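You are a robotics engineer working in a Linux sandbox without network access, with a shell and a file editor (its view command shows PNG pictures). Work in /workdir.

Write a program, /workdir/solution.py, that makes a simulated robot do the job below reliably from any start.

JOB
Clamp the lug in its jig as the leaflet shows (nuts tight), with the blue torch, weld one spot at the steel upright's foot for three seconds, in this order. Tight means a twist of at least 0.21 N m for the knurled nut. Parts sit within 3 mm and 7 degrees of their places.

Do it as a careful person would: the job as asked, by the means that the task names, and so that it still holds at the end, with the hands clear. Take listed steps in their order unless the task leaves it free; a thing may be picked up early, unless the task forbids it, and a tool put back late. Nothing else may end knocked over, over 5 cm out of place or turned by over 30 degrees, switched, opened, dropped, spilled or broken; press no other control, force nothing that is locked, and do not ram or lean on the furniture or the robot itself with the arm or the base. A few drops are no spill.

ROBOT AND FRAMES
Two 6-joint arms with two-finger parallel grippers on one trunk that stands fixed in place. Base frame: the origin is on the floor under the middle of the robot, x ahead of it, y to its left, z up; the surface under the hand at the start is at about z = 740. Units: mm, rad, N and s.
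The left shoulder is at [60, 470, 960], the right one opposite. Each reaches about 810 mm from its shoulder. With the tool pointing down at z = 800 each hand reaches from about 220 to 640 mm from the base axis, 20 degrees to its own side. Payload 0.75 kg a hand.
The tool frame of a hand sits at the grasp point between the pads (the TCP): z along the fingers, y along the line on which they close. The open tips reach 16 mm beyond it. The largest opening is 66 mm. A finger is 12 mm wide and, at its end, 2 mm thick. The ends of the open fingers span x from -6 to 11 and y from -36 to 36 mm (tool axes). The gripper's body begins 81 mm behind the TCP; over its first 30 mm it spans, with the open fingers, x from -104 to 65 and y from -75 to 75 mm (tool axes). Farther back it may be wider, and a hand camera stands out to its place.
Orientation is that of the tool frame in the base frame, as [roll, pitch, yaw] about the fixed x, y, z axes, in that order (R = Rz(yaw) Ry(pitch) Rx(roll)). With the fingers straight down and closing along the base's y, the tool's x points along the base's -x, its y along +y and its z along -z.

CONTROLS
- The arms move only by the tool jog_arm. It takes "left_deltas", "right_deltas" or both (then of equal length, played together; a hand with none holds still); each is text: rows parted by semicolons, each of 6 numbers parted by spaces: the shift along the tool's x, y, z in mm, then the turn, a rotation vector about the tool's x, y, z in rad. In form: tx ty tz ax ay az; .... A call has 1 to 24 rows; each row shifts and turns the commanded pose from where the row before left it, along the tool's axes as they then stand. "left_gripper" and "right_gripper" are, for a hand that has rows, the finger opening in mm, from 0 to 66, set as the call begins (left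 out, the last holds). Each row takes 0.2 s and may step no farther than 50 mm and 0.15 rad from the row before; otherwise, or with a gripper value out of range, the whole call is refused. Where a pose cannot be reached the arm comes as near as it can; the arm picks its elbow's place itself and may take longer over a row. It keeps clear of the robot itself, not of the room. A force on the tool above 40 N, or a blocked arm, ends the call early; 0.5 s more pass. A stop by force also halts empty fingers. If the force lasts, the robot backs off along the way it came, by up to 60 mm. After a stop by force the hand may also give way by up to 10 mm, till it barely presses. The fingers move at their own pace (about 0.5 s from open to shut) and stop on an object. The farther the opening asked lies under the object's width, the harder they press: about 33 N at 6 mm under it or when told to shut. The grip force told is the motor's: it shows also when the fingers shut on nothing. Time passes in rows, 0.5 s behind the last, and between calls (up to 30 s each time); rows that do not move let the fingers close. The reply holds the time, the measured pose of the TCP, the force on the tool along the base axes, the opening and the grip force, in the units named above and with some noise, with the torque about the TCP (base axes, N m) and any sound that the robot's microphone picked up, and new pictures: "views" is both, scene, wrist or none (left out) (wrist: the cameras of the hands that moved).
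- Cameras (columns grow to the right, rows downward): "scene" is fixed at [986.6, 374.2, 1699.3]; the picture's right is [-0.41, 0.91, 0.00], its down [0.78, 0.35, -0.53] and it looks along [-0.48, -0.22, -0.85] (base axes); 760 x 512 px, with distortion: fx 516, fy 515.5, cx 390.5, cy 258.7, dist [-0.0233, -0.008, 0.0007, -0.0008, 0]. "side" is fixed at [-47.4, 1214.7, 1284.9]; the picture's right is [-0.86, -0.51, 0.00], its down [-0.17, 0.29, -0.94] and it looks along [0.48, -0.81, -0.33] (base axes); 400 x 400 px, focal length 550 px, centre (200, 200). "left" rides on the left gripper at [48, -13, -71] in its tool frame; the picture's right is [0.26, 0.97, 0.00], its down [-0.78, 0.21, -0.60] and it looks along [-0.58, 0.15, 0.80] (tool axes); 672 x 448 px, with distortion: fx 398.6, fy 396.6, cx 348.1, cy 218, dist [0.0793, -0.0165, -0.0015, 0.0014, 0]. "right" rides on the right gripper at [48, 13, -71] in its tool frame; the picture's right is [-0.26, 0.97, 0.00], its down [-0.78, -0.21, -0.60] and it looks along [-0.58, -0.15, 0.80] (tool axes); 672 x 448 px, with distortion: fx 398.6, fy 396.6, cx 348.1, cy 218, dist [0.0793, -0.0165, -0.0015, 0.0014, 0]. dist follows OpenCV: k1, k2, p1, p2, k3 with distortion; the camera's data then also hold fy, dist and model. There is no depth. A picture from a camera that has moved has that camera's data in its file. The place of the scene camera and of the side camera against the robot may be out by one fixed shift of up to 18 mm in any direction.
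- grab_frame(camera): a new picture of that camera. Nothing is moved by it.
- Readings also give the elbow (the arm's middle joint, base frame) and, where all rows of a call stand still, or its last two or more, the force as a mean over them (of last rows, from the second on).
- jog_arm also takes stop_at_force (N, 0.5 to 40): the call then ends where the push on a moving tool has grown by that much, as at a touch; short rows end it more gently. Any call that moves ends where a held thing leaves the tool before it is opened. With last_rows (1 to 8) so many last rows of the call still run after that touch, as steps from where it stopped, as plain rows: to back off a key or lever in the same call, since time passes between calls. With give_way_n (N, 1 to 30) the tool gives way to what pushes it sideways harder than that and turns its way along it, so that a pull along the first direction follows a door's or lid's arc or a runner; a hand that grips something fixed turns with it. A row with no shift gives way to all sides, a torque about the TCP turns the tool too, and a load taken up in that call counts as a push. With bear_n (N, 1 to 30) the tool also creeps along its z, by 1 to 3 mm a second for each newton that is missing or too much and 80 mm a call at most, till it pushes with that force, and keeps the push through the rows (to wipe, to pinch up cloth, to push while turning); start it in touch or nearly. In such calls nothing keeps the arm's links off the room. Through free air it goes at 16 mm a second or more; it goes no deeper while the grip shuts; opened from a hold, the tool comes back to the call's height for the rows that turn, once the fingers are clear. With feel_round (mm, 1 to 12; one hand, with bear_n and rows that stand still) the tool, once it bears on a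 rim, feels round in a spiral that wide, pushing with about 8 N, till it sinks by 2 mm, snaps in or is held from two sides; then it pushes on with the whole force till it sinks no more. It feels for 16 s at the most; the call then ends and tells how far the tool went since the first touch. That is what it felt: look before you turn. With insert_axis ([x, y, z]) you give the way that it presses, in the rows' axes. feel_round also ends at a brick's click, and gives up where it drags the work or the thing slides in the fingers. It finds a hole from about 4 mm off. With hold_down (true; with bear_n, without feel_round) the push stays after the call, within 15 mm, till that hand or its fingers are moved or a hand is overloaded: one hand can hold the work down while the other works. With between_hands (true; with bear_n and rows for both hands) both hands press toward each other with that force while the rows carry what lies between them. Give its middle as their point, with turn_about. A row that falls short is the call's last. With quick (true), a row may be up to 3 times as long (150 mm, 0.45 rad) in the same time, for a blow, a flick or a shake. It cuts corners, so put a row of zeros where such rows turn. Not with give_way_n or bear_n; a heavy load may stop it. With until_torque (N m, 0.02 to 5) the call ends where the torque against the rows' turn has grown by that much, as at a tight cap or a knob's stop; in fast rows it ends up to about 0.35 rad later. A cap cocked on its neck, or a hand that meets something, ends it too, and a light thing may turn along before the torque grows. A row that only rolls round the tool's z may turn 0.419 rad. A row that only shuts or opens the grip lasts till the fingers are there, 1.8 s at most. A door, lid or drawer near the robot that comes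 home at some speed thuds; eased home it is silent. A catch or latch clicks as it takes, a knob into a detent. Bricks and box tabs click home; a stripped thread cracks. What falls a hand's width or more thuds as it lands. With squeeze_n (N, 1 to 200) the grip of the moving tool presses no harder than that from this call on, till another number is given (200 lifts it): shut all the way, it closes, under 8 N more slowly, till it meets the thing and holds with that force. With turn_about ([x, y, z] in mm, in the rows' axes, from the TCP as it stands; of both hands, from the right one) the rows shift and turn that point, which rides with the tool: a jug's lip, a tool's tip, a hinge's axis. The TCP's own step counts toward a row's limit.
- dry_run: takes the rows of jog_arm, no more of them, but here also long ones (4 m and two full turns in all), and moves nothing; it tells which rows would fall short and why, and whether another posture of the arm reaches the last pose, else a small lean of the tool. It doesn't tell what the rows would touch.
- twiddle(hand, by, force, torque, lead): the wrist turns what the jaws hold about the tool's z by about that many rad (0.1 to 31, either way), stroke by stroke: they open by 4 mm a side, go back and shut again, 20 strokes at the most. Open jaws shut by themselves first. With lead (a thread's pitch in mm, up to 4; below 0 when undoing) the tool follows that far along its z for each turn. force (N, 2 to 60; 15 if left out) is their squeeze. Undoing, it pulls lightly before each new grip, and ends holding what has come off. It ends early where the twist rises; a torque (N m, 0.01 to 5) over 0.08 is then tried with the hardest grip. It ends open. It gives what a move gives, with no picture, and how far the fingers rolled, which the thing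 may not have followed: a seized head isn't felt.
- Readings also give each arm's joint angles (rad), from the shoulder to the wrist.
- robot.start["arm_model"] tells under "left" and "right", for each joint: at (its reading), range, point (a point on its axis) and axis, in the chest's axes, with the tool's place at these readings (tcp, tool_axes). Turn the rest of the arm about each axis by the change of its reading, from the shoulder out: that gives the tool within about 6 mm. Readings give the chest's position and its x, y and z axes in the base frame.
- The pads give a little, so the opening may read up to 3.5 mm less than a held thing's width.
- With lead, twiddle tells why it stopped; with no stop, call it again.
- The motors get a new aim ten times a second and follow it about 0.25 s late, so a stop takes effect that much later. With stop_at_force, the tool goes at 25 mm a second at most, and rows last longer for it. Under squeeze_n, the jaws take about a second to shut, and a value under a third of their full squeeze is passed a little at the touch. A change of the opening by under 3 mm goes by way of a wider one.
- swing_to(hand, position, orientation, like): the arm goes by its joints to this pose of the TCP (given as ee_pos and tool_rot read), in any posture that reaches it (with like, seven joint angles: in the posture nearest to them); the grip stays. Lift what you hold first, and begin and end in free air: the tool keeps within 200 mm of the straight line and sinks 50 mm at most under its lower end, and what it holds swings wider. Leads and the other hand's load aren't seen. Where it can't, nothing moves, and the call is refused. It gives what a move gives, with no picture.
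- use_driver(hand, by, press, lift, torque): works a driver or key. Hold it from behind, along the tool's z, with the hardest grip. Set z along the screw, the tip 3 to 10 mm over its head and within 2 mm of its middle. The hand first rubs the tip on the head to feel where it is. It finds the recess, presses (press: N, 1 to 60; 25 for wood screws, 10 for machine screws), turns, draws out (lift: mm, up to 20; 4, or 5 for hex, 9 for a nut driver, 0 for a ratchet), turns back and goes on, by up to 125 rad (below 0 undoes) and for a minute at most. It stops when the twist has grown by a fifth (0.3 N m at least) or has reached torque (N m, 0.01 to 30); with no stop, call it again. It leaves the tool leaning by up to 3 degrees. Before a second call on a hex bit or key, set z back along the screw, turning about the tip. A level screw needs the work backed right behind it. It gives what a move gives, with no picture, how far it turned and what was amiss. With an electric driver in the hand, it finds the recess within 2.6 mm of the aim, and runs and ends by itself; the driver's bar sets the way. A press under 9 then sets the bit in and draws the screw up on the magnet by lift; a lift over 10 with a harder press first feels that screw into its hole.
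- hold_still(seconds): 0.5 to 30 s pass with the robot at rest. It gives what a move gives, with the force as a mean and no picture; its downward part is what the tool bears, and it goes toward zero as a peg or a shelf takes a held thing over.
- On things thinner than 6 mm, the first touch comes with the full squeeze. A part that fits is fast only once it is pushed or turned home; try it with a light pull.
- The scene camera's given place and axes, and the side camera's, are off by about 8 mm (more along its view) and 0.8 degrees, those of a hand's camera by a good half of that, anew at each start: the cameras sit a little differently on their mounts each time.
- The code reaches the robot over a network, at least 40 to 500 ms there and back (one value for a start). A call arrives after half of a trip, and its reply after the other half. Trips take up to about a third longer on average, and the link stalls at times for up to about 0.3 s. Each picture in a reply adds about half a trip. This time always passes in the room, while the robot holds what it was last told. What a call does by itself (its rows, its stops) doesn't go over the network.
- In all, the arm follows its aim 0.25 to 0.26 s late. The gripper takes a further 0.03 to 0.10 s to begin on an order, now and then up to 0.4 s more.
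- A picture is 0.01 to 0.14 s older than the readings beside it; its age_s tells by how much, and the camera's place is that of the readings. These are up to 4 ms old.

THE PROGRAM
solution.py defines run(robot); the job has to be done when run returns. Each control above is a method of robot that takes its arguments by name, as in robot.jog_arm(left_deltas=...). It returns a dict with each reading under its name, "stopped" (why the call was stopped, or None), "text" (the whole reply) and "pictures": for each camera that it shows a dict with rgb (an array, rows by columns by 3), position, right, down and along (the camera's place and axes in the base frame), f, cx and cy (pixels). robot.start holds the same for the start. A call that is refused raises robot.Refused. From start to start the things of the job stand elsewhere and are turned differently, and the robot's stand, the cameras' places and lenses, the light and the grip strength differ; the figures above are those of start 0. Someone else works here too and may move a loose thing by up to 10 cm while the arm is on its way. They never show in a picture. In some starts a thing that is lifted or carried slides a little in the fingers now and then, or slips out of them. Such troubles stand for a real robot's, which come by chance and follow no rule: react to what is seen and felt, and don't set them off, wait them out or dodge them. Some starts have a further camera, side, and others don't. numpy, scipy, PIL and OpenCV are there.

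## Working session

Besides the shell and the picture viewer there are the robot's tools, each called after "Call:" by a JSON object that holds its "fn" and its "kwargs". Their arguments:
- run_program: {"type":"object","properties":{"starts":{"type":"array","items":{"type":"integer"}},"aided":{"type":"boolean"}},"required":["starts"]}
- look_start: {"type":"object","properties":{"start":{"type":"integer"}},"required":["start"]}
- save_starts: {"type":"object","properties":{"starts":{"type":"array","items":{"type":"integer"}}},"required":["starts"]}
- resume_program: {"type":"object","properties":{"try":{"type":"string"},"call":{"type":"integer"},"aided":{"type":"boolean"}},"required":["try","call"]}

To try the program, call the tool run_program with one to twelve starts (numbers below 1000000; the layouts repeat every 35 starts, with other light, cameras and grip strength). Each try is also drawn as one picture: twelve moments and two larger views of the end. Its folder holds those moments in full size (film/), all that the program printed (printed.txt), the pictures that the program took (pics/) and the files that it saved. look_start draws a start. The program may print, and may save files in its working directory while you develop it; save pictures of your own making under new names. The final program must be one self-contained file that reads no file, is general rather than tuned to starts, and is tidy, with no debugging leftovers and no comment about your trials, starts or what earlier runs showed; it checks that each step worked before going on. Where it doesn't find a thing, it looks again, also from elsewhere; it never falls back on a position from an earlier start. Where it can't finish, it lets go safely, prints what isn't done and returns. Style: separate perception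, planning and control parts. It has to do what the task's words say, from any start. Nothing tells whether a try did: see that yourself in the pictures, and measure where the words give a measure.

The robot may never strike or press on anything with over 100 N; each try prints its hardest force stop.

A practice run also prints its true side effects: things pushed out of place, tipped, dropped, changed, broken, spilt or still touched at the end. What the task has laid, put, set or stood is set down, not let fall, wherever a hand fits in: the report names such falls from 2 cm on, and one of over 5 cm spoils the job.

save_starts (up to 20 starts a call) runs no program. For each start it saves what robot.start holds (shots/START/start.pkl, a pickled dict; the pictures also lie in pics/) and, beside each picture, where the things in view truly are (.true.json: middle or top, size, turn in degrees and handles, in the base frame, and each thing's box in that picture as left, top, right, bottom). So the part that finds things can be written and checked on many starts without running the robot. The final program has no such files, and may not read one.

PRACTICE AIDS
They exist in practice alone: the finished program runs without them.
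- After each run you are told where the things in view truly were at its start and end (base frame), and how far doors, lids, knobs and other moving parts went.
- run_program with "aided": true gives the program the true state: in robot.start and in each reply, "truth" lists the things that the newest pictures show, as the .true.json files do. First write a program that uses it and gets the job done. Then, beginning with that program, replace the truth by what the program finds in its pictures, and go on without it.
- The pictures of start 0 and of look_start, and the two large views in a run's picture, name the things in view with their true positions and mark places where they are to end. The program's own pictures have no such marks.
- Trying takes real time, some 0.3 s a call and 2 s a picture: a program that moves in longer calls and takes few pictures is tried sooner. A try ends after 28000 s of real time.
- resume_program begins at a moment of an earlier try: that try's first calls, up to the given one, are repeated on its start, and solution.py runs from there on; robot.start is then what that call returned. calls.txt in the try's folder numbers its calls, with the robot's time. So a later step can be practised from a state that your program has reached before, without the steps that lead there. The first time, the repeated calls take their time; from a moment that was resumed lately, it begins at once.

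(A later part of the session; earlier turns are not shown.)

```bash
cd /workdir; cat src/f_bench.py
```

```text
# ======================================================================================
# Perception: the things on the table
# ======================================================================================

WORK_AREA = np.array([[-280.0, -630.0], [290.0, 620.0]])
TALLEST = 125.0  # no thing in the work area reaches this high
SEEN, SURE = 0.45, 0.58  # the share of its edges that a thing has to show where it is expected, and elsewhere


class Thing(Body):
    """A thing whose frame rides on a second one: the fingertips, or a level frame that a set of things shares."""

    def __init__(self, kind, base, local=np.eye(4)):
        super().__init__(kind.shape, Frame(local, None, base))
        self.kind = kind

    @property
    def place(self):
        return self.frame.world

    @property
    def middle(self):
        return apply(self.place, self.shape.middle)

    def rest_at(self, place):
        base = pose(apply(place, self.shape.middle))
        self.frame = Frame(inv(base) @ place, None, Frame(base))

    def sits_on(self, seat):
        """Whether it is in its place on the jig; a nut may still be at the top of its stud."""
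        limits = spread([2, 2, 7.5], [5, 5, 8]) if self.kind is NUT else spread(2, 5)
        return any(np.all(abs(to_step(inv(seat) @ self.place @ twin)) < limits) for twin in self.kind.twins)


def new_set(kind):
    base = Frame(np.eye(4))
    return [Thing(member, base, local) for member, local in SETS[kind]]


def scatter(points, attitudes, blur, count):
    """Random poses: near one of the points, in one of the attitudes, and turned any way about the vertical."""
    places = CHANCE.choice(points, count) + CHANCE.normal(0, 1, (count, 3)) * blur
    return pose(places) @ rz(CHANCE.uniform(0, 360, count)) @ CHANCE.choice(np.array(attitudes), count)


def in_work_area(points):
    return np.all(points[..., :2] == points[..., :2].clip(*WORK_AREA), -1)


def room_at(points, things):
    """How far points are from the nearest of the things, up to 50 mm."""
    room = np.full(points.shape[:-1], 50.0)
    for thing in things:
        near = np.linalg.norm(points - thing.place[:3, 3], axis=-1) < thing.shape.size + 50
        for prism in thing.shape.prisms if near.any() else ():
            room[near] = np.minimum(room[near], prism.distance(apply(inv(thing.place @ prism.place), points[near])))
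    return room


def shown(fit, body=None, view=None, points=15, least=SEEN):
    share, count = fit.support(body, view)
    return share > least and count > points


def evidence(fit):
    share, count = fit.support()
    return (share - 0.4) * count ** 0.5


class Bench:
    """What is known of the jig and of the things around it."""

    def __init__(self):
        self.jig = Thing(JIG, Frame(np.eye(4)))
        self.things = [self.jig]
        self.fixed = [self.jig]
        self.surveyed = False

    def loose(self, kind):
        return [t for t in self.things if t.kind is kind and t not in self.fixed]

    def fix(self, thing, seat):
        thing.rest_at(shift(*(thing.place - seat)[:2, 3].clip(-0.3, 0.3)) @ seat)
        self.fixed.append(thing)

    def besides(self, *things):
        return [t for t in self.things if t not in things]

    def set_of(self, thing):
        return [t for t in self.things if t.frame.parent is thing.frame.parent]

    def skyline(self, points, held):
        """How high the things near each point may reach."""
        heights = np.full(points.shape[:-1], 0.0 if self.surveyed else TALLEST)
        for thing in self.besides(held):
            near = np.linalg.norm(points[..., :2] - thing.place[:2, 3], axis=-1) < 1.3 * thing.shape.size + 30
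            heights[near] = heights[near].clip(apply(thing.place, thing.shape.corners)[:, 2].max())
        return heights

    def _with_hiders(self, things):
        return things + [Body(t.shape, t.frame, 0) for t in self.besides(*things)
                         if any(apart(t.place, other.place)[0] < t.shape.size + 110 for other in things)]

    def find_jig(self, view):
        """Where the tool that took a view is in the jig's frame, if the view shows the jig."""
        ahead = pose(view.at_height([view.centre * [1, 0.6]], 0)[0])
        place = hunt([view], JIG.shape, ahead @ from_step(step_grid([170, 170, 0, 0, 0, 18], [10, 10, 1, 1, 1, 4.5])))[0]
        view.frame = Frame(inv(place) @ view.frame.world, spread([40, 40, 15], 5))
        search([view], [self.jig], view.frame, step_grid([6, 6, 18, 0, 0, 3], [2, 2, 3, 1, 1, 1]), 6)
        fit = Fit([view], [self.jig], (16, 12, 8, 6, 4, 3))
        show(fit, "find_jig"); note("find_jig", "%.2f %d" % fit.support())  #DBG
        return view.frame.world if shown(fit, points=120, least=SURE) else None

    def _clues(self, view, kind, height):
        """Places on the table worth a closer look: patches of a kind's colour or, for bare steel, edges."""
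        mask = view.tinted(kind.tint) if kind.tint else view.edge_maps(2).max(0) > 0.35
        mask = (mask & (view.sight == View.FAR)).astype(np.uint8)
        for known in self.things:
            corners = apply(known.place, known.shape.corners + 3 * unit(known.shape.corners - known.shape.middle))
            if known.kind is kind and view.depths(corners).min() > 20:
                cv2.fillConvexPoly(mask, cv2.convexHull(view.project(corners).astype(np.int32)), 0)
        if not mask.any():
            return np.zeros((0, 3))
        if kind.tint:
            _, _, stats, centres = cv2.connectedComponentsWithStats(mask)
            points = view.at_height(centres[1:], height)
            extents = np.sqrt(stats[1:, cv2.CC_STAT_AREA]) * view.depths(points) / view.focal[0] / kind.shape.radius
            points = points[(extents > 0.3) & (extents < 2.5)]
        else:
            points = view.at_height(np.argwhere(mask)[:, ::-1], height)
        near = np.linalg.norm(points - view.camera[:3, 3], axis=1) < 340 + 3 * kind.shape.radius
        return points[near & in_work_area(points)] * [1, 1, 0]

    def _choose(self, views, members, places, level):
        """Put a set of things where its first one, at one of the places, fits the views best. Gives that fit."""
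        first, base, options = members[0], members[0].frame.parent, []
        rivals = [t for t in self.besides(first) if t.kind is first.kind]
        for place in [*places, None]:
            place = max(options, key=lambda option: option[0])[1] if place is None else place
            if len(members) == 1:
                first.rest_at(place)
                base = first.frame.parent
            base.local = base.expected = place @ inv(first.frame.local)
            base.sigma = spread([20, 20, 3], [0.5, 0.5, 20]) if level else spread(20, 20)
            for view in views[:-1]:
                view.frame = Frame(view.frame.expected, spread(1.5, 0.3))
            fit = Fit(views, self._with_hiders(members), (8, 5, 3))
            options.append((evidence(fit) - 100 * any(np.linalg.norm(t.middle - first.middle) < 12 for t in rivals), place))
            base.sigma, base.expected = None, base.local
        show(fit, first.kind.name); note("choose", first.kind.name, six(first.place), ["%.2f %d" % fit.support(None, v) for v in views], np.array([o[0] for o in options[:-1]]).round(1), versus(first))  #DBG
        return fit

    def _lying(self, thing, clues, count):
        """Random poses in which a thing could lie near the clues: flat or leaning, on the table or on what is there."""
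        shape = thing.shape
        tilts = from_step(CHANCE.normal(0, spread(0, 1), (300, 6)) * CHANCE.choice([0, 12, 60], (300, 1)))
        attitudes = [shape.resting(tilt @ rest) for tilt in tilts for rest in thing.kind.rests]
        if thing.kind is TORCH:  # it may also lie across its stand
            attitudes += list(shift(45, 0, 75) @ from_step(CHANCE.normal(0, spread(12, [25, 8, 0]), (1500, 6))))
        places = scatter(clues * [1, 1, 0], attitudes, [min(25, 4 + 0.15 * shape.radius)] * 2 + [0], count)
        low, high = places[:, :2, 3].min(0) - 2 * shape.size, places[:, :2, 3].max(0) + 2 * shape.size
        cells = np.moveaxis(np.mgrid[low[0]:high[0]:6, low[1]:high[1]:6, 2:60:4], 0, -1)
        relief = ((room_at(cells, self.besides(thing)) < 0) * (cells[..., 2] + 2)).max(-1)
        corners = apply_each(places, shape.corners[::1 + len(shape.corners) // 40])
        below = relief[tuple(np.round((corners[..., :2] - low) / 6).astype(int).T)].T
        places[:, 2, 3] += (below - corners[..., 2]).max(1).clip(0) * CHANCE.uniform(0, 3, count).clip(0, 1)
        return places

    def spot(self, view, members, fallen):
        """Look for a set of things, or for one that may lie any way up. Gives the share of it that is in sight."""
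        kind = members[0].kind
        standing = kind.shape.resting(kind.rests[0]) if fallen else SETS[kind][0][1]
        if fallen and not kind.tint:
            view.discount(self.things, 2.3 * kind.shape.radius * view.focal[0] / (view.camera[2, 3] - 20))
        clues = self._clues(view, kind, apply(standing, kind.shape.middle)[2] + 5 if kind.tint else 15)
        if not len(clues):
            return 0.0
        if fallen:
            guesses = self._lying(members[0], clues, 15000 if kind.tint else 50000)
        else:
            guesses = scatter(clues, [standing], [min(25, 0.3 * kind.shape.radius)] * 2 + [0], 12000)
        fit = self._choose([view], members, hunt([view], kind.shape, guesses, not fallen), not fallen)
        found = shown(fit, members[0], points=25) and shown(fit, least=SURE) and (not fallen or self.borne(members[0]))
        points = apply(members[0].place, kind.shape.edges[:, :3])
        return found * view.shows(view.project(points), view.depths(points)).mean()

    def borne(self, thing):
        """Whether a thing is near enough to the table, or to others, to rest on them."""
        points = apply(thing.place, thing.shape.edges[:, :3])
        return thing.kind is TORCH or -7 < min(points[:, 2].min(), room_at(points, self.besides(thing)).min()) < 12

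    def examine(self, views, thing, clues):
        """Measure, from several sides, how a thing lies near the clues. Tells whether it is there."""
        nearby = pose(thing.middle) @ from_step(CHANCE.normal(0, spread(5, 10), (1000, 6))) @ pose(-thing.middle)
        guesses = np.vstack([nearby @ thing.place, self._lying(thing, clues, 30000)])
        fit = self._choose(views, [thing], [thing.place, *hunt(views, thing.shape, guesses, False)], False)
        return self.borne(thing) and shown(fit, least=SURE) and all(shown(fit, None, view, 0) for view in views[-2:])

    def changes(self, before, after):
        """The patches of the work area in which two views from a fixed camera differ, each as an array of points."""
        after.frame.sigma = spread(40, 1)
        search([after], [self.jig], after.frame, step_grid([50, 50, 0, 0, 0, 0], [2, 2, 1, 1, 1, 1]), 2)
        change = after.tones - before.tones
        change = abs(cv2.GaussianBlur(change, (0, 0), 1) - cv2.GaussianBlur(change, (0, 0), 4)).mean(2)
        change = cv2.GaussianBlur(change, (0, 0), 2.5)
        count, labels = cv2.connectedComponents(np.uint8(change > 2 * np.median(change) + 1))
        if REC: cv2.imwrite(f"v{REC.n:04d}a_change.png", np.where((labels > 0)[..., None], after.rgb[..., ::-1] * [0.6, 1, 0.6], after.rgb[..., ::-1]))  #DBG
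        patches = [after.at_height(np.argwhere(labels == k)[:, ::-1], 15) for k in range(1, count)]
        return [patch for patch in patches if len(patch) > 15 and in_work_area(patch.mean(0))]

    def refit_hold(self, views, arm):
        """Find a thing that has slid or turned far in the fingers."""
        steps = step_grid([16, 0, 16, 0, 100, 0], [2, 1, 2, 1, 5, 1])
        guesses = views[arm].frame.world @ pose(PAD) @ from_step(steps) @ pose(-PAD) @ arm.hold
        views = {other: view for other, view in views.items() if other is not arm} | {arm: views[arm]}
        places = hunt(views.values(), arm.held.shape, guesses, False)
        if shown(self._choose(list(views.values()), [arm.held], [arm.held.place, *places], False), points=50):
            arm.hold = inv(views[arm].frame.world) @ arm.held.place

    def locate(self, view, thing, span, least=SEEN):
        """Measure a resting thing anew, as the arm that took the view finds it. Tells whether it is there."""
        members, base = self.set_of(thing), thing.frame.parent
        bodies, before = self._with_hiders(members), (thing.frame, base.local, thing.frame.local)
        is_round = thing.kind is NUT and abs(thing.place[2, 2]) > 0.95
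        twist = 0 if is_round else span * 35 / max(t.shape.radius for t in members)
        base.sigma = spread([20, 20, 2.5], [0.5, 0.5, 0.05 + 3 * twist])
        steps = step_grid([span, span, 3, 0, 0, twist], [span / 8, span / 8, 3, 1, 1, twist / 4 + 0.01])
        search([view], bodies, base, steps, 5)
        if len(members) > 1 and thing.kind is not BOARD:
            thing.frame.sigma = spread([2, 1, 0.3], 0.7)
        fit = Fit([view], bodies, (8, 6, 4, 3))
        base.sigma = thing.frame.sigma = None
        show(fit, thing.kind.name); note("locate", thing.kind.name, six(thing.place), "moved", deg(mismatch(before[1] @ before[2], thing.place)), "%.2f %d" % fit.support(thing), "%.2f %d" % fit.support(), versus(thing))  #DBG
        if thing.kind in (CLAMP, PLATE) and len(members) == 1:  # only their holes tell their ends apart
            fit = self._choose([view], members, [thing.place, thing.place @ rz(180)], True)
        if shown(fit, thing, points=0 if len(members) > 1 else 15) and shown(fit, least=least):
            return True
        thing.frame, base.local, thing.frame.local = before
        return False

    def confirm(self, views, thing, seat):
        """Measure a thing that should rest on a seat. Tells whether it does."""
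        fit = self.watch(views, self.fixed, thing)
        note("SET", thing.kind.name, thing.sits_on(seat), "%.2f %d" % fit.support(thing), deg(mismatch(seat, thing.place)))  #DBG
        return shown(fit, thing) and thing.sits_on(seat)

    @staticmethod
    def bead(view):
        """Whether a bead breaks the even line of the corner."""
        along, across = np.meshgrid(np.arange(-26.0, 27), np.arange(-6.0, 7))
        points = CORNER + np.stack([along, across.clip(None, 0), across.clip(0)], -1)
        pixels = view.project(points.reshape(-1, 3)).reshape(*along.shape, 2)
        strip = cv2.remap(view.tones, pixels.astype(np.float32), None, cv2.INTER_LINEAR)
        marks = abs(strip - np.median(strip, 1, keepdims=True)).mean((0, 2))
        note("BEAD", np.convolve(marks, np.ones(6) / 6, "valid").max(), np.median(marks), marks.argmax() - 26)  #DBG
        if REC: u, v = view.project(CORNER[None])[0].astype(int); cv2.imwrite(f"bead_{REC.n}.png", view.rgb[max(0, v - 45):v + 45, max(0, u - 70):u + 70, ::-1])  #DBG
        return np.convolve(marks, np.ones(6) / 6, "valid").max() > 2 * np.median(marks) + 3

    def watch(self, views, anchors, unsure=None, learn=True):
        """Place the arms' cameras by things at rest, and with them what the hands hold and one thing that may have moved.

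        `views` maps arms to their views. With `learn`, sightings of the jig go into the arms' calibration.
        """
        held = [arm.held for arm in views if arm.held]
        for arm, view in views.items():
            if arm.held:
                arm.held.frame = Frame(pose(-PAD) @ arm.hold, None, Frame(pose(PAD), None, view.frame))
        bodies = self._with_hiders(anchors + held + [unsure] * (unsure is not None))
        for arm, view in views.items():
            mm, degrees = arm.calibration.doubt(arm.q)
            view.frame.sigma = spread(1.5 * mm + 0.7, 1.5 * degrees + 0.15)
            if mm > 2.5 or degrees > 0.7:
                spans = np.repeat([min(12, 3 * mm), min(10, 3 * degrees)], 3)
                search([view], bodies, view.frame, step_grid(spans, np.maximum(spans / [1, 1, 1, 6, 6, 3], 1)), 12, anchors)
            search([view], bodies, view.frame, step_grid([3, 3, 4, 1.5, 1.5, 2], [1.5, 1.5, 2, 0.75, 0.75, 1]), 4, anchors)
        slips = [(thing.frame.parent, spread([3, 0.4, 3], [1, 8, 1]), step_grid([6, 0, 6, 0, 14, 0], [1, 1, 1, 1, 2, 1]))
                 for thing in held]
        if unsure:
            slips.append((unsure.frame, spread([2, 2, 6], [2, 2, 0.1 if unsure.kind is NUT else 4]),
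                          step_grid([3, 3, 10, 0, 0, 0], [1] * 6)))
        for frame, sigma, steps in slips:
            frame.sigma = sigma
            search(views.values(), bodies, frame, steps, 4, held + [unsure] * (unsure is not None))
        fit = Fit(list(views.values()), bodies, (8, 6, 4, 3))
        for arm, view in views.items():
            tool = view.frame.world
            if learn and shown(fit, self.jig, view, 60) and shown(fit, None, view):
                axes = np.kron(np.eye(2), tool[:3, :3])
                arm.calibration.add(arm.q, tool, axes @ view.frame.covariance @ axes.T)
            if arm.held and shown(fit, arm.held, least=0.4):
                arm.hold = inv(tool) @ arm.held.place
            note("watch", arm.hand, "moved", deg(mismatch(view.frame.expected, tool)), ["%.2f %d" % fit.support(t, view) for t in [anchors[0], None] + held + [unsure] * (unsure is not None)], "F", arm.force)  #DBG
        for t in held + [unsure] * (unsure is not None): note("   ", t.kind.name, six(t.place), "slip", six(inv(t.frame.parent.expected) @ t.frame.parent.local), versus(t))  #DBG
        show(fit, "watch")  #DBG
        for frame in [view.frame for view in views.values()] + [slip[0] for slip in slips]:
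            frame.sigma = None
        return fit
```

```bash
cd /workdir; cat src/g_plan.py
```

```text
# ======================================================================================
# Planning: hand poses and the room around them
# ======================================================================================

OPEN = 66.0
STANDOFF = 13.0  # from the nozzle to the corner
LEANS = np.array([0, 10, 20, 28, 35, 41, 45, 49, 55, 62, 70, 80, 90])
TABLE_EDGE = -185.0  # its x on the robot's side
STROKE_STEP = 6  # degrees between the poses of a hand that turns a nut
MOVE_COST = 1.5  # of taking a thing and setting it down, on top of the strain at both ends


class Trouble(Exception):
    """A step that did not work, and how many attempts it is worth."""

    def __init__(self, what, attempts=5):
        super().__init__(what)
        self.attempts = attempts


def hand_at(heading, lean, flipped):
    """The tool pose that pinches at the origin, its fingers leaning from straight down toward a heading.

    A flipped hand has its camera on the heading's side.
    """
    return rz(heading) @ ry(180 - lean) @ rz(180 * flipped) @ pose(-PAD)


# The tool's poses on the torch: of the hand that holds it, and of the one that squeezes its trigger from the side.
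HOLDS = np.array([TORCH.pinches[0].frame @ hand_at(0, lean, flipped) for lean in (0, 15, 30) for flipped in (0, 1)])
SQUEEZES = np.array([shift(4, 0, 1) @ rx(cant) @ rz(heading) @ rx(90) @ hand_at(0, 90, flipped)
                     for heading in range(-130, -69, 15) for cant in (0, 6, 12) for flipped in (0, 1)])


def backed(tools, mm):
    return tools @ shift(z=-mm)


def opening_for(pinch, askew=0):
    return min(OPEN, pinch.width + pinch.spare + askew / 2)


@functools.cache
def grasps_of(kind):
    """The tool's poses on a thing, and the pinch of each."""
    grasps = [(pinch.frame @ hand_at(0, lean, flipped), pinch) for pinch in kind.pinches
              for lean in np.union1d(LEANS, -LEANS) if abs(lean) <= pinch.lean for flipped in (0, 1)]
    return [np.array(column) for column in zip(*grasps)]


def tools_on(kind, places):
    """The tool's pose for each place of a thing, each of its twins and each grasp."""
    return (places[:, None] @ np.array(kind.twins))[:, :, None] @ grasps_of(kind)[0]


def hand_points(gap):
    """Points on the outside of a hand, in the tool frame."""
    finger = [np.linspace(FINGER[a], FINGER[b], 5) for a, b in FINGER_LINES[1:2] + FINGER_LINES[3:5]]
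    finger += [[(25, 8, -49), (25, 28, -49), (-30, 8, -63), (-30, 30, -63)]]
    half = np.vstack([np.vstack(finger) + [0, gap / 2, 0], HAND_BODY, RAIL_END])
    return np.vstack([half, half * [1, -1, 1]])


def clearance(tools, gap, things):
    """For each tool pose, the room between the hand and the table, the things or the work area's bounds.

    Parts of the hand far from the fingertips count as nearer than they are.
    """
    local = hand_points(gap)
    points = apply_each(tools, local)
    x, y, z = np.moveaxis(points, -1, 0)
    tips = apply_each(tools, PAD[None])
    far_bound = np.maximum(140, tips[..., 0] + 60 - 0.5 * tips[..., 2].clip(50)) + 0.3 * z
    near_bound = WORK_AREA[0, 0] - (z - 120).clip(0, 100)
    room = np.min([z, room_at(points, things), y - WORK_AREA[0, 1], far_bound - x, x - near_bound], 0)
    return (room - 0.06 * np.linalg.norm((local - PAD)[:, ::2], axis=1)).min(-1)


def arm_balls(arm, postures, gap):
    """Balls (x, y, z, radius) that hold the hand and the forearm, for each posture."""
    finger = np.array([(3, 2, 10, 8), (2, 6, -10, 14), (0, 13, -35, 22), (0, 20, -62, 30)]) + [0, gap / 2, 0, 0]
    half = np.vstack([finger, (-5, 45, -100, 35)])
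    local = np.vstack([half, half * [1, -1, 1, 1], (52, 0, -82, 30), (-82, 0, -112, 42)]
                      + [(0, 0, z, 45) for z in (-110, -155, -200)])
    tools, elbows = arm.calibration.limbs(postures)
    hand = apply_each(tools, local[:, :3])
    forearm = hand[..., -1:, :] + (elbows[..., None, :] - hand[..., -1:, :]) * np.linspace(0.2, 1, 5)[:, None]
    centres = np.concatenate([hand, forearm], -2)
    return np.concatenate([centres, np.r_[local[:, 3], [42] * 5][:, None] + 0 * centres[..., :1]], -1)


def room_between(a, b):
    """The room between two sets of balls."""
    a, b = a[..., :, None, :], b[..., None, :, :]
    return (np.linalg.norm(a[..., :3] - b[..., :3], axis=-1) - a[..., 3] - b[..., 3]).min((-1, -2))


def within_reach(arm, tool):
    """The posture for a tool pose, drawn in toward the shoulder where the elbow would be nearly straight."""
    tools, elbow = arm.calibration.limbs(arm.calibration.rough_joints(tool)[0])
    inward = unit((elbow - backed(tools, arm.chain.links[2])[:3, 3]) * [1, 1, 0])
    postures = arm.calibration.rough_joints(np.array([pose(inward * mm) @ tool for mm in range(0, 200, 5)]))[0]
    return postures[np.argmax((postures[:, 2] > 0.42) & (postures[:, 1] < Chain.LEAN))].clip(Chain.LOW, Chain.HIGH)


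def rest_posture(arm):
    """Drawn back before its own shoulder, out of the other arm's way."""
    return np.array([0.0, -0.12, 2.0, 0.0, 1.26, np.clip(arm.wanted[5], -2.6, 2.6)])


def eye_poses(arm, target, elevations, distances, things=(), floor=TALLEST):
    """Tool poses from which an arm's camera sees a point: the poses, their postures and the joints' margins."""
    tools = []
    for azimuth, elevation, distance, flipped in itertools.product(range(0, 360, 15), elevations, distances, (0, 1)):
        tool = hand_at(azimuth + 180, 90 - elevation + (22 if flipped else -22), flipped)
        tool[:3, 3] = target + apply(rz(azimuth) @ ry(-elevation), (distance, 0, 0)) - tool[:3, :3] @ arm.mount[:3, 3]
        tools.append(tool)
    postures, margins = arm.calibration.rough_joints(tools := np.array(tools))
    good = (margins > 0.12) & (abs(postures[:, 3]) < 1.75) & (apply_each(tools, hand_points(OPEN))[..., 2].min(1) > floor)
    good[good] = clearance(tools[good], OPEN, things) > 20
    return tools[good], postures[good], margins[good]


# ======================================================================================
# Planning: the steps of the job
# ======================================================================================

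@dataclass
class Move:
    """One arm takes a thing with a grasp (the tool's pose on it) and sets it down at a goal."""
    cost: float
    arm: object = None
    thing: Thing = None
    grasp: np.ndarray = None
    pinch: Pinch = None
    goal: np.ndarray = None
    final: bool = False
    askew: float = 0.0  # by how many degrees the fingers come askew; they turn the thing square as they shut
    toward: float = 0.0  # which way they are askew


def skew(degrees, toward):
    return pose(PAD) @ ry(toward) @ rx(degrees) @ ry(-toward) @ pose(-PAD)


def best(moves):
    return min(moves, key=lambda move: move.cost, default=Move(np.inf))


def strain(arm, tools, rise):
    """How hard it is for an arm to work at each tool pose, to come down on it from `rise`, and to see what it does."""
    margin = arm.calibration.margin(tools)
    near = tools[margin > 0]
    margin[margin > 0] = arm.calibration.margin(near, backed(near, 35), shift(z=rise) @ near)
    level_gaze = 1 + tools[..., 2, :3] @ arm.mount[:3, 2]
    return np.where(margin > 0, 0.1 / (margin.clip(0, 0.3) + 0.02) + 0.25 * level_gaze + abs(tools[..., 2, 1]), np.inf)


def cheapest_way(strains, costs):
    """The way of a thing from place 0 to place 1, given the strain of each grasp (columns) at each place (rows).

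    Gives its cost, its places and its first grasp.
    """
    left = np.where(np.arange(len(strains)) == 1, 0, np.inf)
    for _ in range(5):
        onward = strains + left[:, None]
        totals = strains + onward.min(0) + costs
        left = np.minimum(left, totals.min(1))
    way = [0]
    while way[-1] != 1 and left[0] < np.inf:
        way.append(onward[:, totals[way[-1]].argmin()].argmin())
    return left[0], way, totals[0].argmin()


def weld_places():
    """The torch's poses with its nozzle pointing into the corner, and how awkward each is.

    The farther a torch is both swung and rolled, the more it tends to turn in the fingers.
    """
    yaws, pitches, rolls = np.mgrid[20:161:5, -5:31:5, -50:51:5].reshape(3, -1)
    places = rz(yaws) @ ry(pitches) @ rx(rolls) @ pose(-NOZZLE[:3, 3])
    aims = places[:, :3, :3] @ NOZZLE[:3, 2]
    places = pose(CORNER - STANDOFF * unit(aims + unit([0, 1, -1]))) @ places
    along, across = abs(aims[:, 0]), abs(bearing(aims.T[1:]) + 45)
    costs = 0.4 * along + 0.012 * across + abs((90 - yaws) * np.sin(np.radians(rolls))) / 25
    apt = (along < 0.5) & (across < 14)
    return places[apt], costs[apt]


class Planner:
    def __init__(self, bench, arms):
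        self.bench, self.arms = bench, arms

    def route(self, arm, end):
        """The postures on an arm's way to another: up, over the things, and down."""
        ends = arm.calibration.limbs(np.array([arm.wanted, end]))[0]
        local = hand_points(OPEN)
        if arm.held:
            local = np.vstack([local, apply(arm.hold, arm.held.shape.corners)])
        lowest = apply_each(ends, local)[..., 2].min(1)
        for height in range(70, 260, 20):
            stops = [within_reach(arm, shift(z=height - low) @ tool) if low < height else q
                     for low, tool, q in zip(lowest, ends, (arm.wanted, end))]
            points = apply_each(arm.calibration.limbs(np.linspace(*stops, 20))[0], local)
            if np.all(points[..., 2] > self.bench.skyline(points, arm.held) + 30):
                break
        return stops + [end]

    def overlook(self, arm, target, distance):
        """A posture from which the arm looks down on a point as steeply as it can, if there is one."""
        tools, postures, margins = eye_poses(arm, target, (88, 75, 62, 50), (distance,))
        steepness = (apply_each(tools, arm.mount[None, :3, 3])[:, 0, 2] - target[2]) / distance
        scores = steepness + 0.3 * margins.clip(0, 0.3) - 0.04 * np.abs(postures - arm.q).sum(1)
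        return postures[scores.argmax()] if len(scores) else None

    def around(self, arm, thing):
        """Three postures from which the arm sees a thing from different sides, the steepest last."""
        distances = max(170, 1.8 * thing.shape.radius) + np.array([0, 40, 90])
        tools, postures, _ = eye_poses(arm, thing.middle, (80, 60, 42), distances, self.bench.things, 50)
        if not len(tools):
            return []
        cameras = apply_each(tools, arm.mount[None, :3, 3])[:, 0]
        hidden = [any(t.hides(camera, thing.middle[None]) for t in self.bench.besides(thing)) for camera in cameras]
        ways, costs = unit(cameras - thing.middle), np.linalg.norm(cameras - thing.middle, axis=1) / 400 + hidden
        chosen = [np.argmin(costs - ways[:, 2])]
        for _ in range(2):
            chosen.append(np.argmin(costs + (ways @ ways[chosen].T).max(1)))
        return postures[chosen[::-1]]

    def side_view(self, arm, way, whim=0.0):
        """A posture from which the arm sees the upright, with its camera lying a given way from it."""
        tools, postures, _ = eye_poses(arm, CORNER + [0, 10, 15], (35, 45, 55), (190, 220), self.bench.things, 80)
        ways = unit(apply_each(tools, arm.mount[None, :3, 3])[:, 0] - CORNER)
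        return postures[np.argmax(ways @ unit(way) + CHANCE.uniform(0, whim, len(ways)))]

    def lesson(self, arm):
        """The posture from which a sighting of the jig would teach the arm's calibration most."""
        sure = bool(arm.calibration.sightings)
        _, postures, margins = eye_poses(arm, (0, 0, JIG_TOP), (80, 68, 56, 45), (230, 260) if sure else (300,))
        postures = postures[margins > min(0.25, np.median(margins))]
        doubts = np.array([arm.calibration.doubt(q) for q in postures]) @ [1, 3] * sure
        return postures[np.argmax(np.log(doubts + 1) - 0.12 * np.abs(postures - arm.q).sum(1))]

    def viewpoint(self, helper, worker, tools, target):
        """A posture from which the helper sees `target`, a thing, while the worker takes the poses `tools`.

        It should look from the worker's side, as the worker's own camera can't.
        """
        side = tools[0][:3, 0 if abs(tools[0][2, 1]) > 0.7 else 1]
        things = self.bench.besides(worker.held) + [target]
        points = apply(target.place, target.shape.edges[::1 + len(target.shape.edges) // 60, :3] * [1, 1, 0.6])
        middle = target.place[:3, 3]
        eyes, postures, margins = eye_poses(helper, middle, (25, 38, 52), (190, 240, 300), things, 0)
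        busy = arm_balls(worker, worker.calibration.rough_joints(np.array(tools))[0], OPEN).reshape(-1, 4)
        cameras = apply_each(eyes, helper.mount[None, :3, 3])[:, 0]
        distances = np.linalg.norm(cameras - middle, axis=1)
        scores = (0.5 + np.abs(unit(cameras - middle) @ side)) * (190 / distances) * (0.7 + margins.clip(0, 0.3))
        options = []
        for k in np.argsort(-scores):
            if len(options) < 25 and room_between(arm_balls(helper, postures[k], OPEN), busy) > 25:
                stops = [helper.wanted] + self.route(helper, postures[k])
                way = np.vstack([np.linspace(a, b, 6) for a, b in itertools.pairwise(stops)])
                if room_between(arm_balls(helper, way, OPEN), busy).min() > 20:
                    free = hand_blocks(cameras[k], points - cameras[k], tools[0], OPEN, HAND_HULLS) > 1
                    for thing in self.bench.besides(worker.held):
                        free &= ~thing.hides(cameras[k], points)
                    options.append((scores[k] * free.mean() ** 2, k))
        return postures[max(options)[1]] if options else None

    def _strains(self, kind, tools, things=None, taking=False, askew=0):
        """Both arms' strain for each grasp (the last axis); with `things`, also that of a tight fit between them."""
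        apt = (tools[..., 2, 2] < -0.4) & (abs(tools[..., 2, 1]) < (0.7 if taking else 0.1))
        strains = np.full(apt.shape + (2,), np.inf, np.float32)
        strains[apt] = np.stack([strain(arm, tools[apt], kind.entry + 25) for arm in self.arms], -1)
        for pinch in kind.pinches if things else ():
            apt = np.isfinite(strains.min(-1)) & (grasps_of(kind)[1] == pinch)
            path = np.array([tools[apt], backed(tools[apt], 25), backed(tools[apt], 50), shift(z=25) @ tools[apt]])
            room = np.minimum(clearance(tools[apt], pinch.width, things),
                              clearance(path, opening_for(pinch, askew), things).min(0))[:, None]
            strains[apt] += np.where(room > -2 * taking, 0.15 * (2.5 - room).clip(0) - room.clip(None, 0), np.inf)
        return np.concatenate([strains[..., 0], strains[..., 1]], -1)

    def _taking_strains(self, thing, askew):
        """The strains of taking a thing with the fingers askew, and which way they best are so."""
        kind, ways = thing.kind, np.arange(0, 360 if askew else 1, 15)
        square, widths = tools_on(kind, thing.place[None]), np.array([pinch.width for pinch in grasps_of(kind)[1]])
        tools = square @ skew(askew, ways)[:, None, None]
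        misses = (abs(tools - square)[..., 2, 1] * widths > 4) | (np.sin(np.radians(askew)) * widths > 15)
        strains = self._strains(kind, tools, self.bench.besides(thing), True, askew) + askew / 15
        strains[np.tile(misses, 2)] = np.inf
        return strains.min(0), ways[strains.argmin(0)]

    def _free_spots(self, thing, rests):
        """Poses in which a thing could rest on the table beside the jig."""
        cells = np.moveaxis(np.mgrid[-400:400:4, -400:400:4, 8:60:20], 0, -1)
        free = (room_at(cells, self.bench.besides(thing)) > 9).all(-1) & (cells[..., 0, 0] > TABLE_EDGE + 10)
        spots = pose(CHANCE.uniform((-140, -200, 0), (80, 300, 0), (20000, 3))) @ rz(CHANCE.uniform(0, 360, 20000))
        spots = spots @ CHANCE.choice(np.array([thing.shape.resting(rest) for rest in rests]), len(spots))
        for point in itertools.product(*np.linspace(thing.shape.corners.min(0), thing.shape.corners.max(0), 6).T):
            spots = spots[free[tuple(np.round(apply_each(spots, np.array([point]))[:, 0, :2].T / 4 + 100).astype(int))]]
        return spots[:int(2000 * len(rests) / len(thing.kind.twins) ** 0.6)]

    def _first_move(self, thing, seat, spots, whim, askew=0):
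        """The first move of the cheapest way to the seat, which may lead over the spots."""
        kind, others = thing.kind, self.bench.besides(thing)
        (grasps, pinches), places = grasps_of(kind), np.array([thing.place, seat, *spots])
        taking, towards = self._taking_strains(thing, askew)
        if taking.min() == np.inf:
            return Move(np.inf)
        seats = seat @ rz([0, -40] if kind is NUT else [0])
        checked = {0: taking, 1: 2 * self._strains(kind, tools_on(kind, seats), others).max(0)}
        strains = np.vstack([self._strains(kind, tools_on(kind, places[k:k + 50])).min(1)
                             for k in range(0, len(places), 50)])
        costs = np.tile([pinch.cost for pinch in pinches], 2) + MOVE_COST + CHANCE.uniform(0, whim, 2 * len(grasps))
        while True:
            strains[list(checked)] = [row.min(0) for row in checked.values()]
            cost, way, choice = cheapest_way(strains, costs)
            if cost == np.inf or len(checked) > 300:
                return Move(np.inf)
            if set(way) <= set(checked):
                break
            for k in set(way) - set(checked):
                checked[k] = self._strains(kind, tools_on(kind, places[k:k + 1]), others)[0]
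        here, there = (checked[k][:, choice].argmin() for k in way[:2])
        goal = places[way[1]] @ kind.twins[there] @ inv(kind.twins[here])
        side, k = divmod(choice, len(grasps))
        return Move(cost, self.arms[side], thing, kind.twins[here] @ grasps[k], pinches[k], goal, way[1] == 1,
                    askew, towards[here, choice])

    def put_aside(self, arm):
        """The move that sets the held thing down nearby: on one of its faces if the hand can, else as it hangs."""
        thing, kind, grasp = arm.held, arm.held.kind, inv(arm.hold)
        rests = [rest @ twin for rest in kind.rests for twin in kind.twins]
        for attitude in (max(rests, key=lambda rest: rest[2, :3] @ thing.place[2, :3]), thing.place):
            spots = self._free_spots(thing, [attitude])[:600]
            costs = strain(arm, spots @ grasp, 40) + np.linalg.norm((spots - thing.place)[:, :3, 3], axis=1) / 500
            costs -= clearance(shift(z=3) @ spots @ grasp, OPEN, self.bench.besides(thing)).clip(None, 0)
            if costs.min() < 6:
                break
        for k in np.flatnonzero(costs < np.inf):
            costs[k] += self._strains(kind, tools_on(kind, spots[k] @ rz([-30, 30]))).min((1, 2)).mean().clip(0, 3)
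        return Move(costs.min(), arm, thing, goal=spots[costs.argmin()])

    def next_move(self, things, seat, whim):
        """How to bring one of the things to the seat, or else to a spot from where that is easier.

        Up to `whim` is added at random to the cost of each grasp, so that one that failed isn't tried for ever.
        """
        kind = things[0].kind
        move = best(self._first_move(thing, seat, [], whim) for thing in things)
        for bearable, rests, askew in [(6, kind.rests[:1], 0)] + [(16 + a / 2, kind.rests, a) for a in (0, 15, 28, 40)]:
            if move.cost > bearable:
                move = best([move] + [self._first_move(thing, seat, self._free_spots(thing, rests), whim, askew)
                                      for thing in things])
        if move.cost == np.inf:
            raise Trouble(f"no hand can bring the {kind.name} to its seat")
        return move

    def strokes(self, nut, whim):
        """The arm, and the hand's poses on the nut, for the longest clockwise stroke; higher up with a `whim`."""
        options, headings = [], np.arange(360, -360, -STROKE_STEP)
        for arm, lean, flipped in itertools.product(self.arms, LEANS[LEANS < 60], (0, 1)):
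            grasps = shift(z=min(12, 8.5 + 5 * whim)) @ hand_at(headings, lean, flipped)
            tools = shift(*nut.place[:2, 3], PLATE_TOP + 12) @ grasps
            postures, margins = arm.calibration.rough_joints(tools)
            good = (margins > 0.07) & (np.abs(postures - np.roll(postures, 1, 0)).max(1) < 0.4)
            good &= clearance(tools, opening_for(NUT.pinches[0]), self.bench.besides(nut)) > 1.5
            for run in np.split(np.arange(len(headings)), np.flatnonzero(~good)):
                spare = max(0, len(run) - 26) // 2
                options.append((min(len(run) - 2, 24) * (1 - lean / 110), arm, grasps[run[1 + spare:len(run) - spare]]))
        score, arm, grasps = max(options, key=lambda option: option[0])
        if score < 1:
            raise Trouble("no hand can turn the nut")
        return arm, grasps

    def _weld_at(self, place, torch, holder, holds):
        """The easiest way for the hands to work the torch at a place: its move, and the pose on its trigger."""
        other, (pinch,) = self.arms[holder is self.arms[0]], TORCH.pinches
        holding, squeezing = place @ holds, place @ SQUEEZES
        reach = np.minimum(holder.calibration.margin(holding, shift(0, -25, 25) @ holding)[:, None],
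                           other.calibration.margin(squeezing, backed(squeezing, 70)))
        if not np.any(reach > 0.05):
            return Move(np.inf), None
        balls = [arm_balls(arm, arm.calibration.rough_joints(tools)[0], gap)
                 for arm, tools, gap in ((holder, holding, pinch.width), (other, squeezing, OPEN))]
        room = np.minimum(room_between(balls[0][:, None], balls[1][None]) / 14,
                          clearance(squeezing, OPEN, self.bench.besides(torch)) / 25)
        ease = np.minimum(reach / 0.25, room).clip(None, 1)
        costs = np.where(ease > 0.2, 1 - ease + 0.1 * SQUEEZES[:, 0, 0] + abs(SQUEEZES[:, 1, 1]), np.inf)
        i, j = np.unravel_index(costs.argmin(), costs.shape)
        return Move(costs[i, j], holder, torch, holds[i], pinch, place), SQUEEZES[j]

    def weld(self, torch, whim=0.0):
        """The move that aims the torch at the corner, and the other hand's pose on the torch's trigger.

        A torch that is in a hand already keeps its grasp and, as far as it can, its attitude.
        """
        places, costs = weld_places()
        holders = {arm: inv(arm.hold)[None] for arm in self.arms if arm.held is torch}
        if holders:
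            costs = 0.3 * costs + 2 * np.linalg.norm(mismatch(torch.place, places)[:, 3:], axis=1)
        else:
            holders = {arm: HOLDS[arm.calibration.margin(torch.place @ HOLDS) > 0.08] for arm in self.arms}
        costs = costs + CHANCE.uniform(0, whim, len(costs))
        chosen = Move(np.inf), None
        for k, holder in itertools.product(np.argsort(costs), holders):
            if costs[k] < chosen[0].cost and len(holders[holder]):
                move, squeeze = self._weld_at(places[k], torch, holder, holders[holder])
                move.cost += costs[k]
                chosen = min(chosen, (move, squeeze), key=lambda option: option[0].cost)
        if chosen[0].cost == np.inf:
            raise Trouble("the hands can't work the torch at the corner")
        return chosen


def sweep(side):
    """Points that cover the work area, those on one side (the sign of y) first."""
    half = [(-20, 190), (-20, 430), (-130, 480), (-130, 300), (-130, 130), (120, 130), (120, 300), (120, 480)]
    return [(x, y * side) for x, y in half] + [(0, 0)] + [(x, -y * side) for x, y in half]


def sweep_from(point):
    """A point, others around it, and then the whole work area."""
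    return [point[:2], *circle(*point[:2], 150, 4), *sorted(sweep(1), key=lambda xy: np.linalg.norm(xy - point[:2]))]
```

```bash
cd /workdir; sed -n 1,260p src/j_job.py
```

```text
# ======================================================================================
# Control: the job
# ======================================================================================

LIGHT, HARD = 8, 200  # squeezes in N; the hard one leaves the grip its whole strength
TIGHT = 0.21  # N m
PITCH = 1.25  # of the studs' thread
WELD_SECONDS = 3.3  # with a margin for a gripper that begins late


class Job:
    def __init__(self, robot):
        self.robot, self.arms = robot, [Arm(robot, "left"), Arm(robot, "right")]
        self.bench = Bench()
        self.planner = Planner(self.bench, self.arms)
        self.at_work = None  # the thing that a hand last went for
        self.before = None  # the overview from before the step
        self.welded = False

    def other(self, arm):
        return self.arms[arm is self.arms[0]]

    def travel(self, arm, posture, **options):
        arm.swing(*self.planner.route(arm, posture), **options)

    def rest(self, arm):
        if np.abs(arm.wanted - rest_posture(arm))[:5].max() > 0.05:
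            self.travel(arm, rest_posture(arm))

    def views(self, *arms):
        views = {arm: arm.view() for arm in arms}
        for arm, view in views.items():
            other = self.other(arm)
            if apart(arm.tool, other.tool)[0] < 350:
                mask_hand(view, other.tool, other.gap, HAND_HULLS)
        return views

    def look_from(self, arm, posture):
        self.rest(self.other(arm))
        self.travel(arm, posture, opening=OPEN)
        return arm.view()

    # ---- Looking around

    def find_jig(self):
        """Put the world's origin under the jig."""
        for point, arm in itertools.product([(20, -20, 0), (20, -160, 0), (20, 120, 0), (120, 0, 0)], self.arms[::-1]):
            posture = self.planner.overlook(arm, np.array(point), 370)
            tool = None if posture is None else self.bench.find_jig(self.look_from(arm, posture))
            if tool is not None:
                offset = (arm.tool - tool)[:3, 3] * [1, 1, 0]
                for each in self.arms:
                    each.calibration.origin += offset
                return
        raise Trouble("the jig was not found")

    def calibrate(self, arm):
        for _ in range(10):
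            self.bench.watch({arm: self.look_from(arm, self.planner.lesson(arm))}, [self.bench.jig])
            if len(arm.calibration.sightings) == 5:
                note("terms", np.degrees(arm.calibration.terms[:8]), arm.calibration.terms[8:], arm.mount[:3, 3])  #DBG
                return
        raise Trouble(f"the {arm.hand} camera does not make out the jig")

    def overview(self):
        """The scene camera's view, with both arms drawn back."""
        for arm in self.arms:
            self.rest(arm)
        picture = self.robot.grab_frame(camera="scene")["pictures"]["scene"]
        return View(picture, Frame(np.eye(4)), pose(-self.arms[0].calibration.origin) @ camera_pose(picture))

    def examine(self, thing, clues):
        """Look from three sides for a thing that may be near some points. Tells whether it is."""
        thing.rest_at(pose(clues.mean(0) - thing.middle) @ thing.place)
        arm = self.arms[bool(thing.middle[1] + self.arms[0].calibration.origin[1] < 0)]
        views = [self.look_from(arm, posture) for posture in self.planner.around(arm, thing)]
        return bool(views) and self.bench.examine(views, thing, clues)

    def look_for(self, sets, point, distance, fallen):
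        """Look down on a point and strike off the sets that show. Gives the points where others were only glimpsed."""
        arm, glimpses = self.arms[bool(point[1] < 0)], []
        posture = self.planner.overlook(arm, np.r_[point[:2], 0], distance)
        if sets and posture is not None:
            view = self.look_from(arm, posture)
            for members in list(sets):
                share = self.bench.spot(view, members, fallen)
                if share and (self.examine(members[0], members[0].middle[None]) if fallen else share > 0.55):
                    self.bench.things += members
                    sets.remove(members)
                elif share and not fallen:
                    glimpses.append(members[0].middle)
        return glimpses

    def search(self, sets, points, fallen=False):
        """Look down on points, one after the other, till each set of things is found."""
        self.bench.things, self.bench.surveyed = self.bench.besides(*sum(sets, [])), False
        for distance, point in itertools.product((250, 300) if fallen else (330, 260), points):
            for glimpse in self.look_for(sets, point, distance, fallen):
                self.look_for(sets, glimpse, 250, fallen)
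            if not sets:
                return
        raise Trouble("not found: " + ", ".join(members[0].kind.name for members in sets), attempts=2)

    def survey(self):
        self.find_jig()
        for arm, side, kinds in ((self.arms[1], -1, (TORCH, NUT, NUT)), (self.arms[0], 1, (BOARD, CLAMP, CLAMP))):
            self.calibrate(arm)
            self.search([new_set(kind) for kind in kinds], sweep(side))
        self.bench.surveyed = True

    def find_again(self, thing):
        """Find out where a thing is now and how it lies, and where the board is if it stood on that."""
        company = [other for other in self.bench.set_of(thing) if other is not thing]
        if company and company[0].kind is BOARD:
            self.search([company], sweep_from(company[0].middle))
        last = thing.middle
        patches = self.bench.changes(self.before, self.overview()) + ([last[None]] if self.bench.borne(thing) else [])
        patches.sort(key=lambda patch: np.linalg.norm(patch.mean(0) - last))
        note("PATCHES", last, [(len(p), p.mean(0).round().tolist()) for p in patches], versus(thing))  #DBG
        self.bench.surveyed = False
        if not any(self.examine(thing, patch) for patch in patches[:4]):
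            self.search([[thing]], sweep_from(last), fallen=True)
        self.bench.surveyed = True

    # ---- Taking and setting down

    def take(self, move):
        arm, thing, kind = move.arm, move.thing, move.thing.kind
        self.at_work, planned = thing, thing.place
        width, approach = move.pinch.width, move.grasp @ skew(move.askew, move.toward)
        view = self.look_from(arm, within_reach(arm, shift(z=30) @ backed(planned @ approach, 70)))
        if not self.bench.locate(view, thing, 12) or apart(planned, thing.place)[1] > 25:
            raise Trouble(f"the {kind.name} has moved")
        arm.glide(backed(thing.place @ approach, 35))
        if not self.bench.locate(arm.view(), thing, 4) or apart(planned, thing.place)[1] > 25:
            raise Trouble(f"the {kind.name} has moved")
        tool = thing.place @ approach
        arm.glide(backed(tool, 22), pace=4, opening=opening_for(move.pinch, move.askew))
        arm.settle(backed(tool, 16), 1.2)
        arm.glide(backed(tool, 3), pace=3)
        arm.settle(tool, 0.8)
        miss = to_step(inv(arm.tool @ pose(PAD)) @ tool @ pose(PAD))
        arm.grip(0, squeeze_n=HARD)
        note("gripped", arm.gap, deg(miss))  #DBG
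        if not 0.8 * width - 2.5 < arm.gap < 1.05 * width + 2.2 + move.askew / 4:
            raise Trouble(f"the fingers missed the {kind.name}")
        arm.held, arm.held_gap = thing, min(arm.gap, width)
        arm.hold = pose(PAD) @ from_step(miss * [1, 0, 1, 0, 1, 0]) @ inv(move.grasp @ pose(PAD))
        arm.glide(shift(z=kind.entry + 16) @ tool, pace=3, free=False)

    def sight(self, arms, anchors, learn=True):
        """Look at what the first arm holds. Gives the tool's pose on it, as that arm has to be told it here."""
        arm, thing, views = arms[0], arms[0].held, self.views(*arms)
        if not shown(self.bench.watch(views, anchors, learn=learn), thing, least=0.52):
            self.bench.refit_hold(views, arm)
            if not shown(self.bench.watch(views, anchors, learn=False), thing, least=0.4):
                raise Trouble(f"the {thing.kind.name} does not show in the fingers")
        seen = pose(thing.place[:3, 3], (arm.tool @ arm.hold)[:3, :3])
        return inv(seen) @ arm.tool

    def bring(self, move, above, aside=0.0, watched=False):
        """Carry what the arm holds to above its goal, and get the other arm to look on. Gives the arms that look."""
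        arm, helper, kind = move.arm, self.other(move.arm), move.thing.kind
        tool = move.goal @ inv(arm.hold)
        self.travel(arm, within_reach(arm, shift(0, aside, above + 45) @ tool))
        arm.glide(shift(0, aside, above + 18) @ tool, pace=8)
        arm.glide(shift(0, aside, above) @ tool, pace=5)
        if watched:
            posture = self.planner.viewpoint(helper, arm, [tool, arm.tool, backed(tool, 35)],
                                             Thing(kind, Frame(shift(z=kind.entry) @ move.goal)))
            if posture is not None:
                self.travel(helper, posture, opening=OPEN)
                return [arm, helper]
        return [arm]

    def sink(self, arms, anchors, goal, entry, depth):
        """Steer the held thing down by sight till it is at `depth` or gets no farther. Gives its offset then."""
        arm, waits, pressed, expected = arms[0], 0, 0.0, np.inf
        for _ in range(16):
            self.sight(arms, anchors, learn=False)
            offset = (arm.held.place - goal)[:3, 3]
            sideways, height = -offset[:2].clip(-3, 3), offset[2]
            pressed = pressed + height - expected if height < entry + 1.5 else 0.0
            pressed = max(0.0, pressed, (arm.tool - arm.calibration.tool(arm.wanted))[2, 3] - 3)
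            note("      SINK", deg(mismatch(goal, arm.held.place)), "pressed %.1f" % pressed, waits, "q1 %.3f" % arm.q[1])  #DBG
            if height < depth + 0.6 or pressed > 5:
                break
            if height > entry + 4:
                down = 0.7 * (height - entry - 1)
            elif height > entry - 1.5 and np.linalg.norm(sideways) > (0.5 + 0.1 * waits if entry else 3) and waits < 5:
                down, waits = 0.0, waits + 1
            else:
                down = min(3.5 if height > entry - 2 else 7, height - depth + 1.5, 7.5 - pressed)
            if arm.steer(0.8 * sideways, down):
                break
            expected = height - down
        return offset

    def lower(self, arms, anchors, goal, entry=0.0, caught=2.5, depth=0.0, aside=0.0):
        """Bring the held thing down onto its goal, which meets it at `entry` and guides it from `caught` on."""
        arm = arms[0]
        for aim in np.vstack([np.zeros((2, 2)), circle(0, 0, 1.2, 4)]):
            for hover in (shift(0, 0.8 * aside, entry + 14), shift(0, 0.3 * aside, entry + 7)):
                tool = goal @ self.sight(arms, anchors)
                if clearance(shift(z=caught) @ tool, arm.gap, self.bench.besides(arm.held)) < -2:
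                    raise Trouble(f"the {arm.held.kind.name} has slid too far in the fingers")
                arm.glide(hover @ tool, pace=3)
            x, y, z = self.sink(arms, anchors, shift(*aim) @ goal, entry, depth)
            if z < caught and np.hypot(x, y) < (1.9 if entry else 5):
                return
            lifts = [shift(-x, aside - y, max(z, entry) + height - z) for height in (10, 26)]
            arm.glide(shift(z=max(3, entry - z)) @ arm.tool, *(lifts @ arm.tool), pace=3, free=False)
        raise Trouble(f"the {arm.held.kind.name} does not go down onto its place")

    def lay_down(self, move):
        """Set the held thing down on the table: by sight if it is held as planned."""
        arm, thing = move.arm, move.thing
        arms = self.bring(move, 25)
        if move.pinch:
            self.lower(arms, self.bench.fixed, move.goal)
        else:
            arm.glide(shift(z=-1) @ move.goal @ inv(arm.hold), pace=2, free=False)
        arm.let_go()
        thing.rest_at(move.goal)
        if not self.bench.locate(arm.view(), thing, 8, SURE):
            self.find_again(thing)

    def insert(self, move):
        """Put the held thing on its seat, let go, and see that it rests there."""
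        arm, thing, kind = move.arm, move.thing, move.thing.kind
        arms = self.bring(move, kind.entry + 25, kind.aside, True)
        self.lower(arms, self.bench.fixed, move.goal, kind.entry, kind.caught, kind.depth, kind.aside)
        x, y, z = thing.place[:3, 3]
        if kind is NUT:
            self.rest(self.other(arm))
            self.start_thread(arm, shift(x, y, z))
            arms = [arm]
        arm.let_go()
        thing.rest_at(pose((x, y, z if kind is NUT else move.goal[2, 3]), move.goal[:3, :3]))
        if not self.bench.confirm(self.views(*arms), thing, move.goal):
            raise Trouble(f"the {kind.name} does not rest on its seat")
        self.rest(self.other(arm))

    def install(self, kind, seat, whim):
        """Take one step toward having a part of this kind fixed on the seat. Tells whether it is."""
        for thing in self.bench.loose(kind):
            if thing.sits_on(seat):
                if kind is NUT:
                    checkpoint("on_stud", self)  #DBG
                    self.screw_down(thing, seat, whim)
                self.bench.fix(thing, seat)
                return True
        move = self.planner.next_move(self.bench.loose(kind), seat, whim)
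        note("MOVE", kind.name, move.arm.hand, "final" if move.final else six(move.goal), "%.1f" % move.cost, "pinch", kind.pinches.index(move.pinch), "askew", move.askew, describe(move.thing.place @ move.grasp), "->", describe(move.goal @ move.grasp))  #DBG
        self.take(move)
        checkpoint("taken", self)  #DBG
        (self.insert if move.final else self.lay_down)(move)
        return False
```

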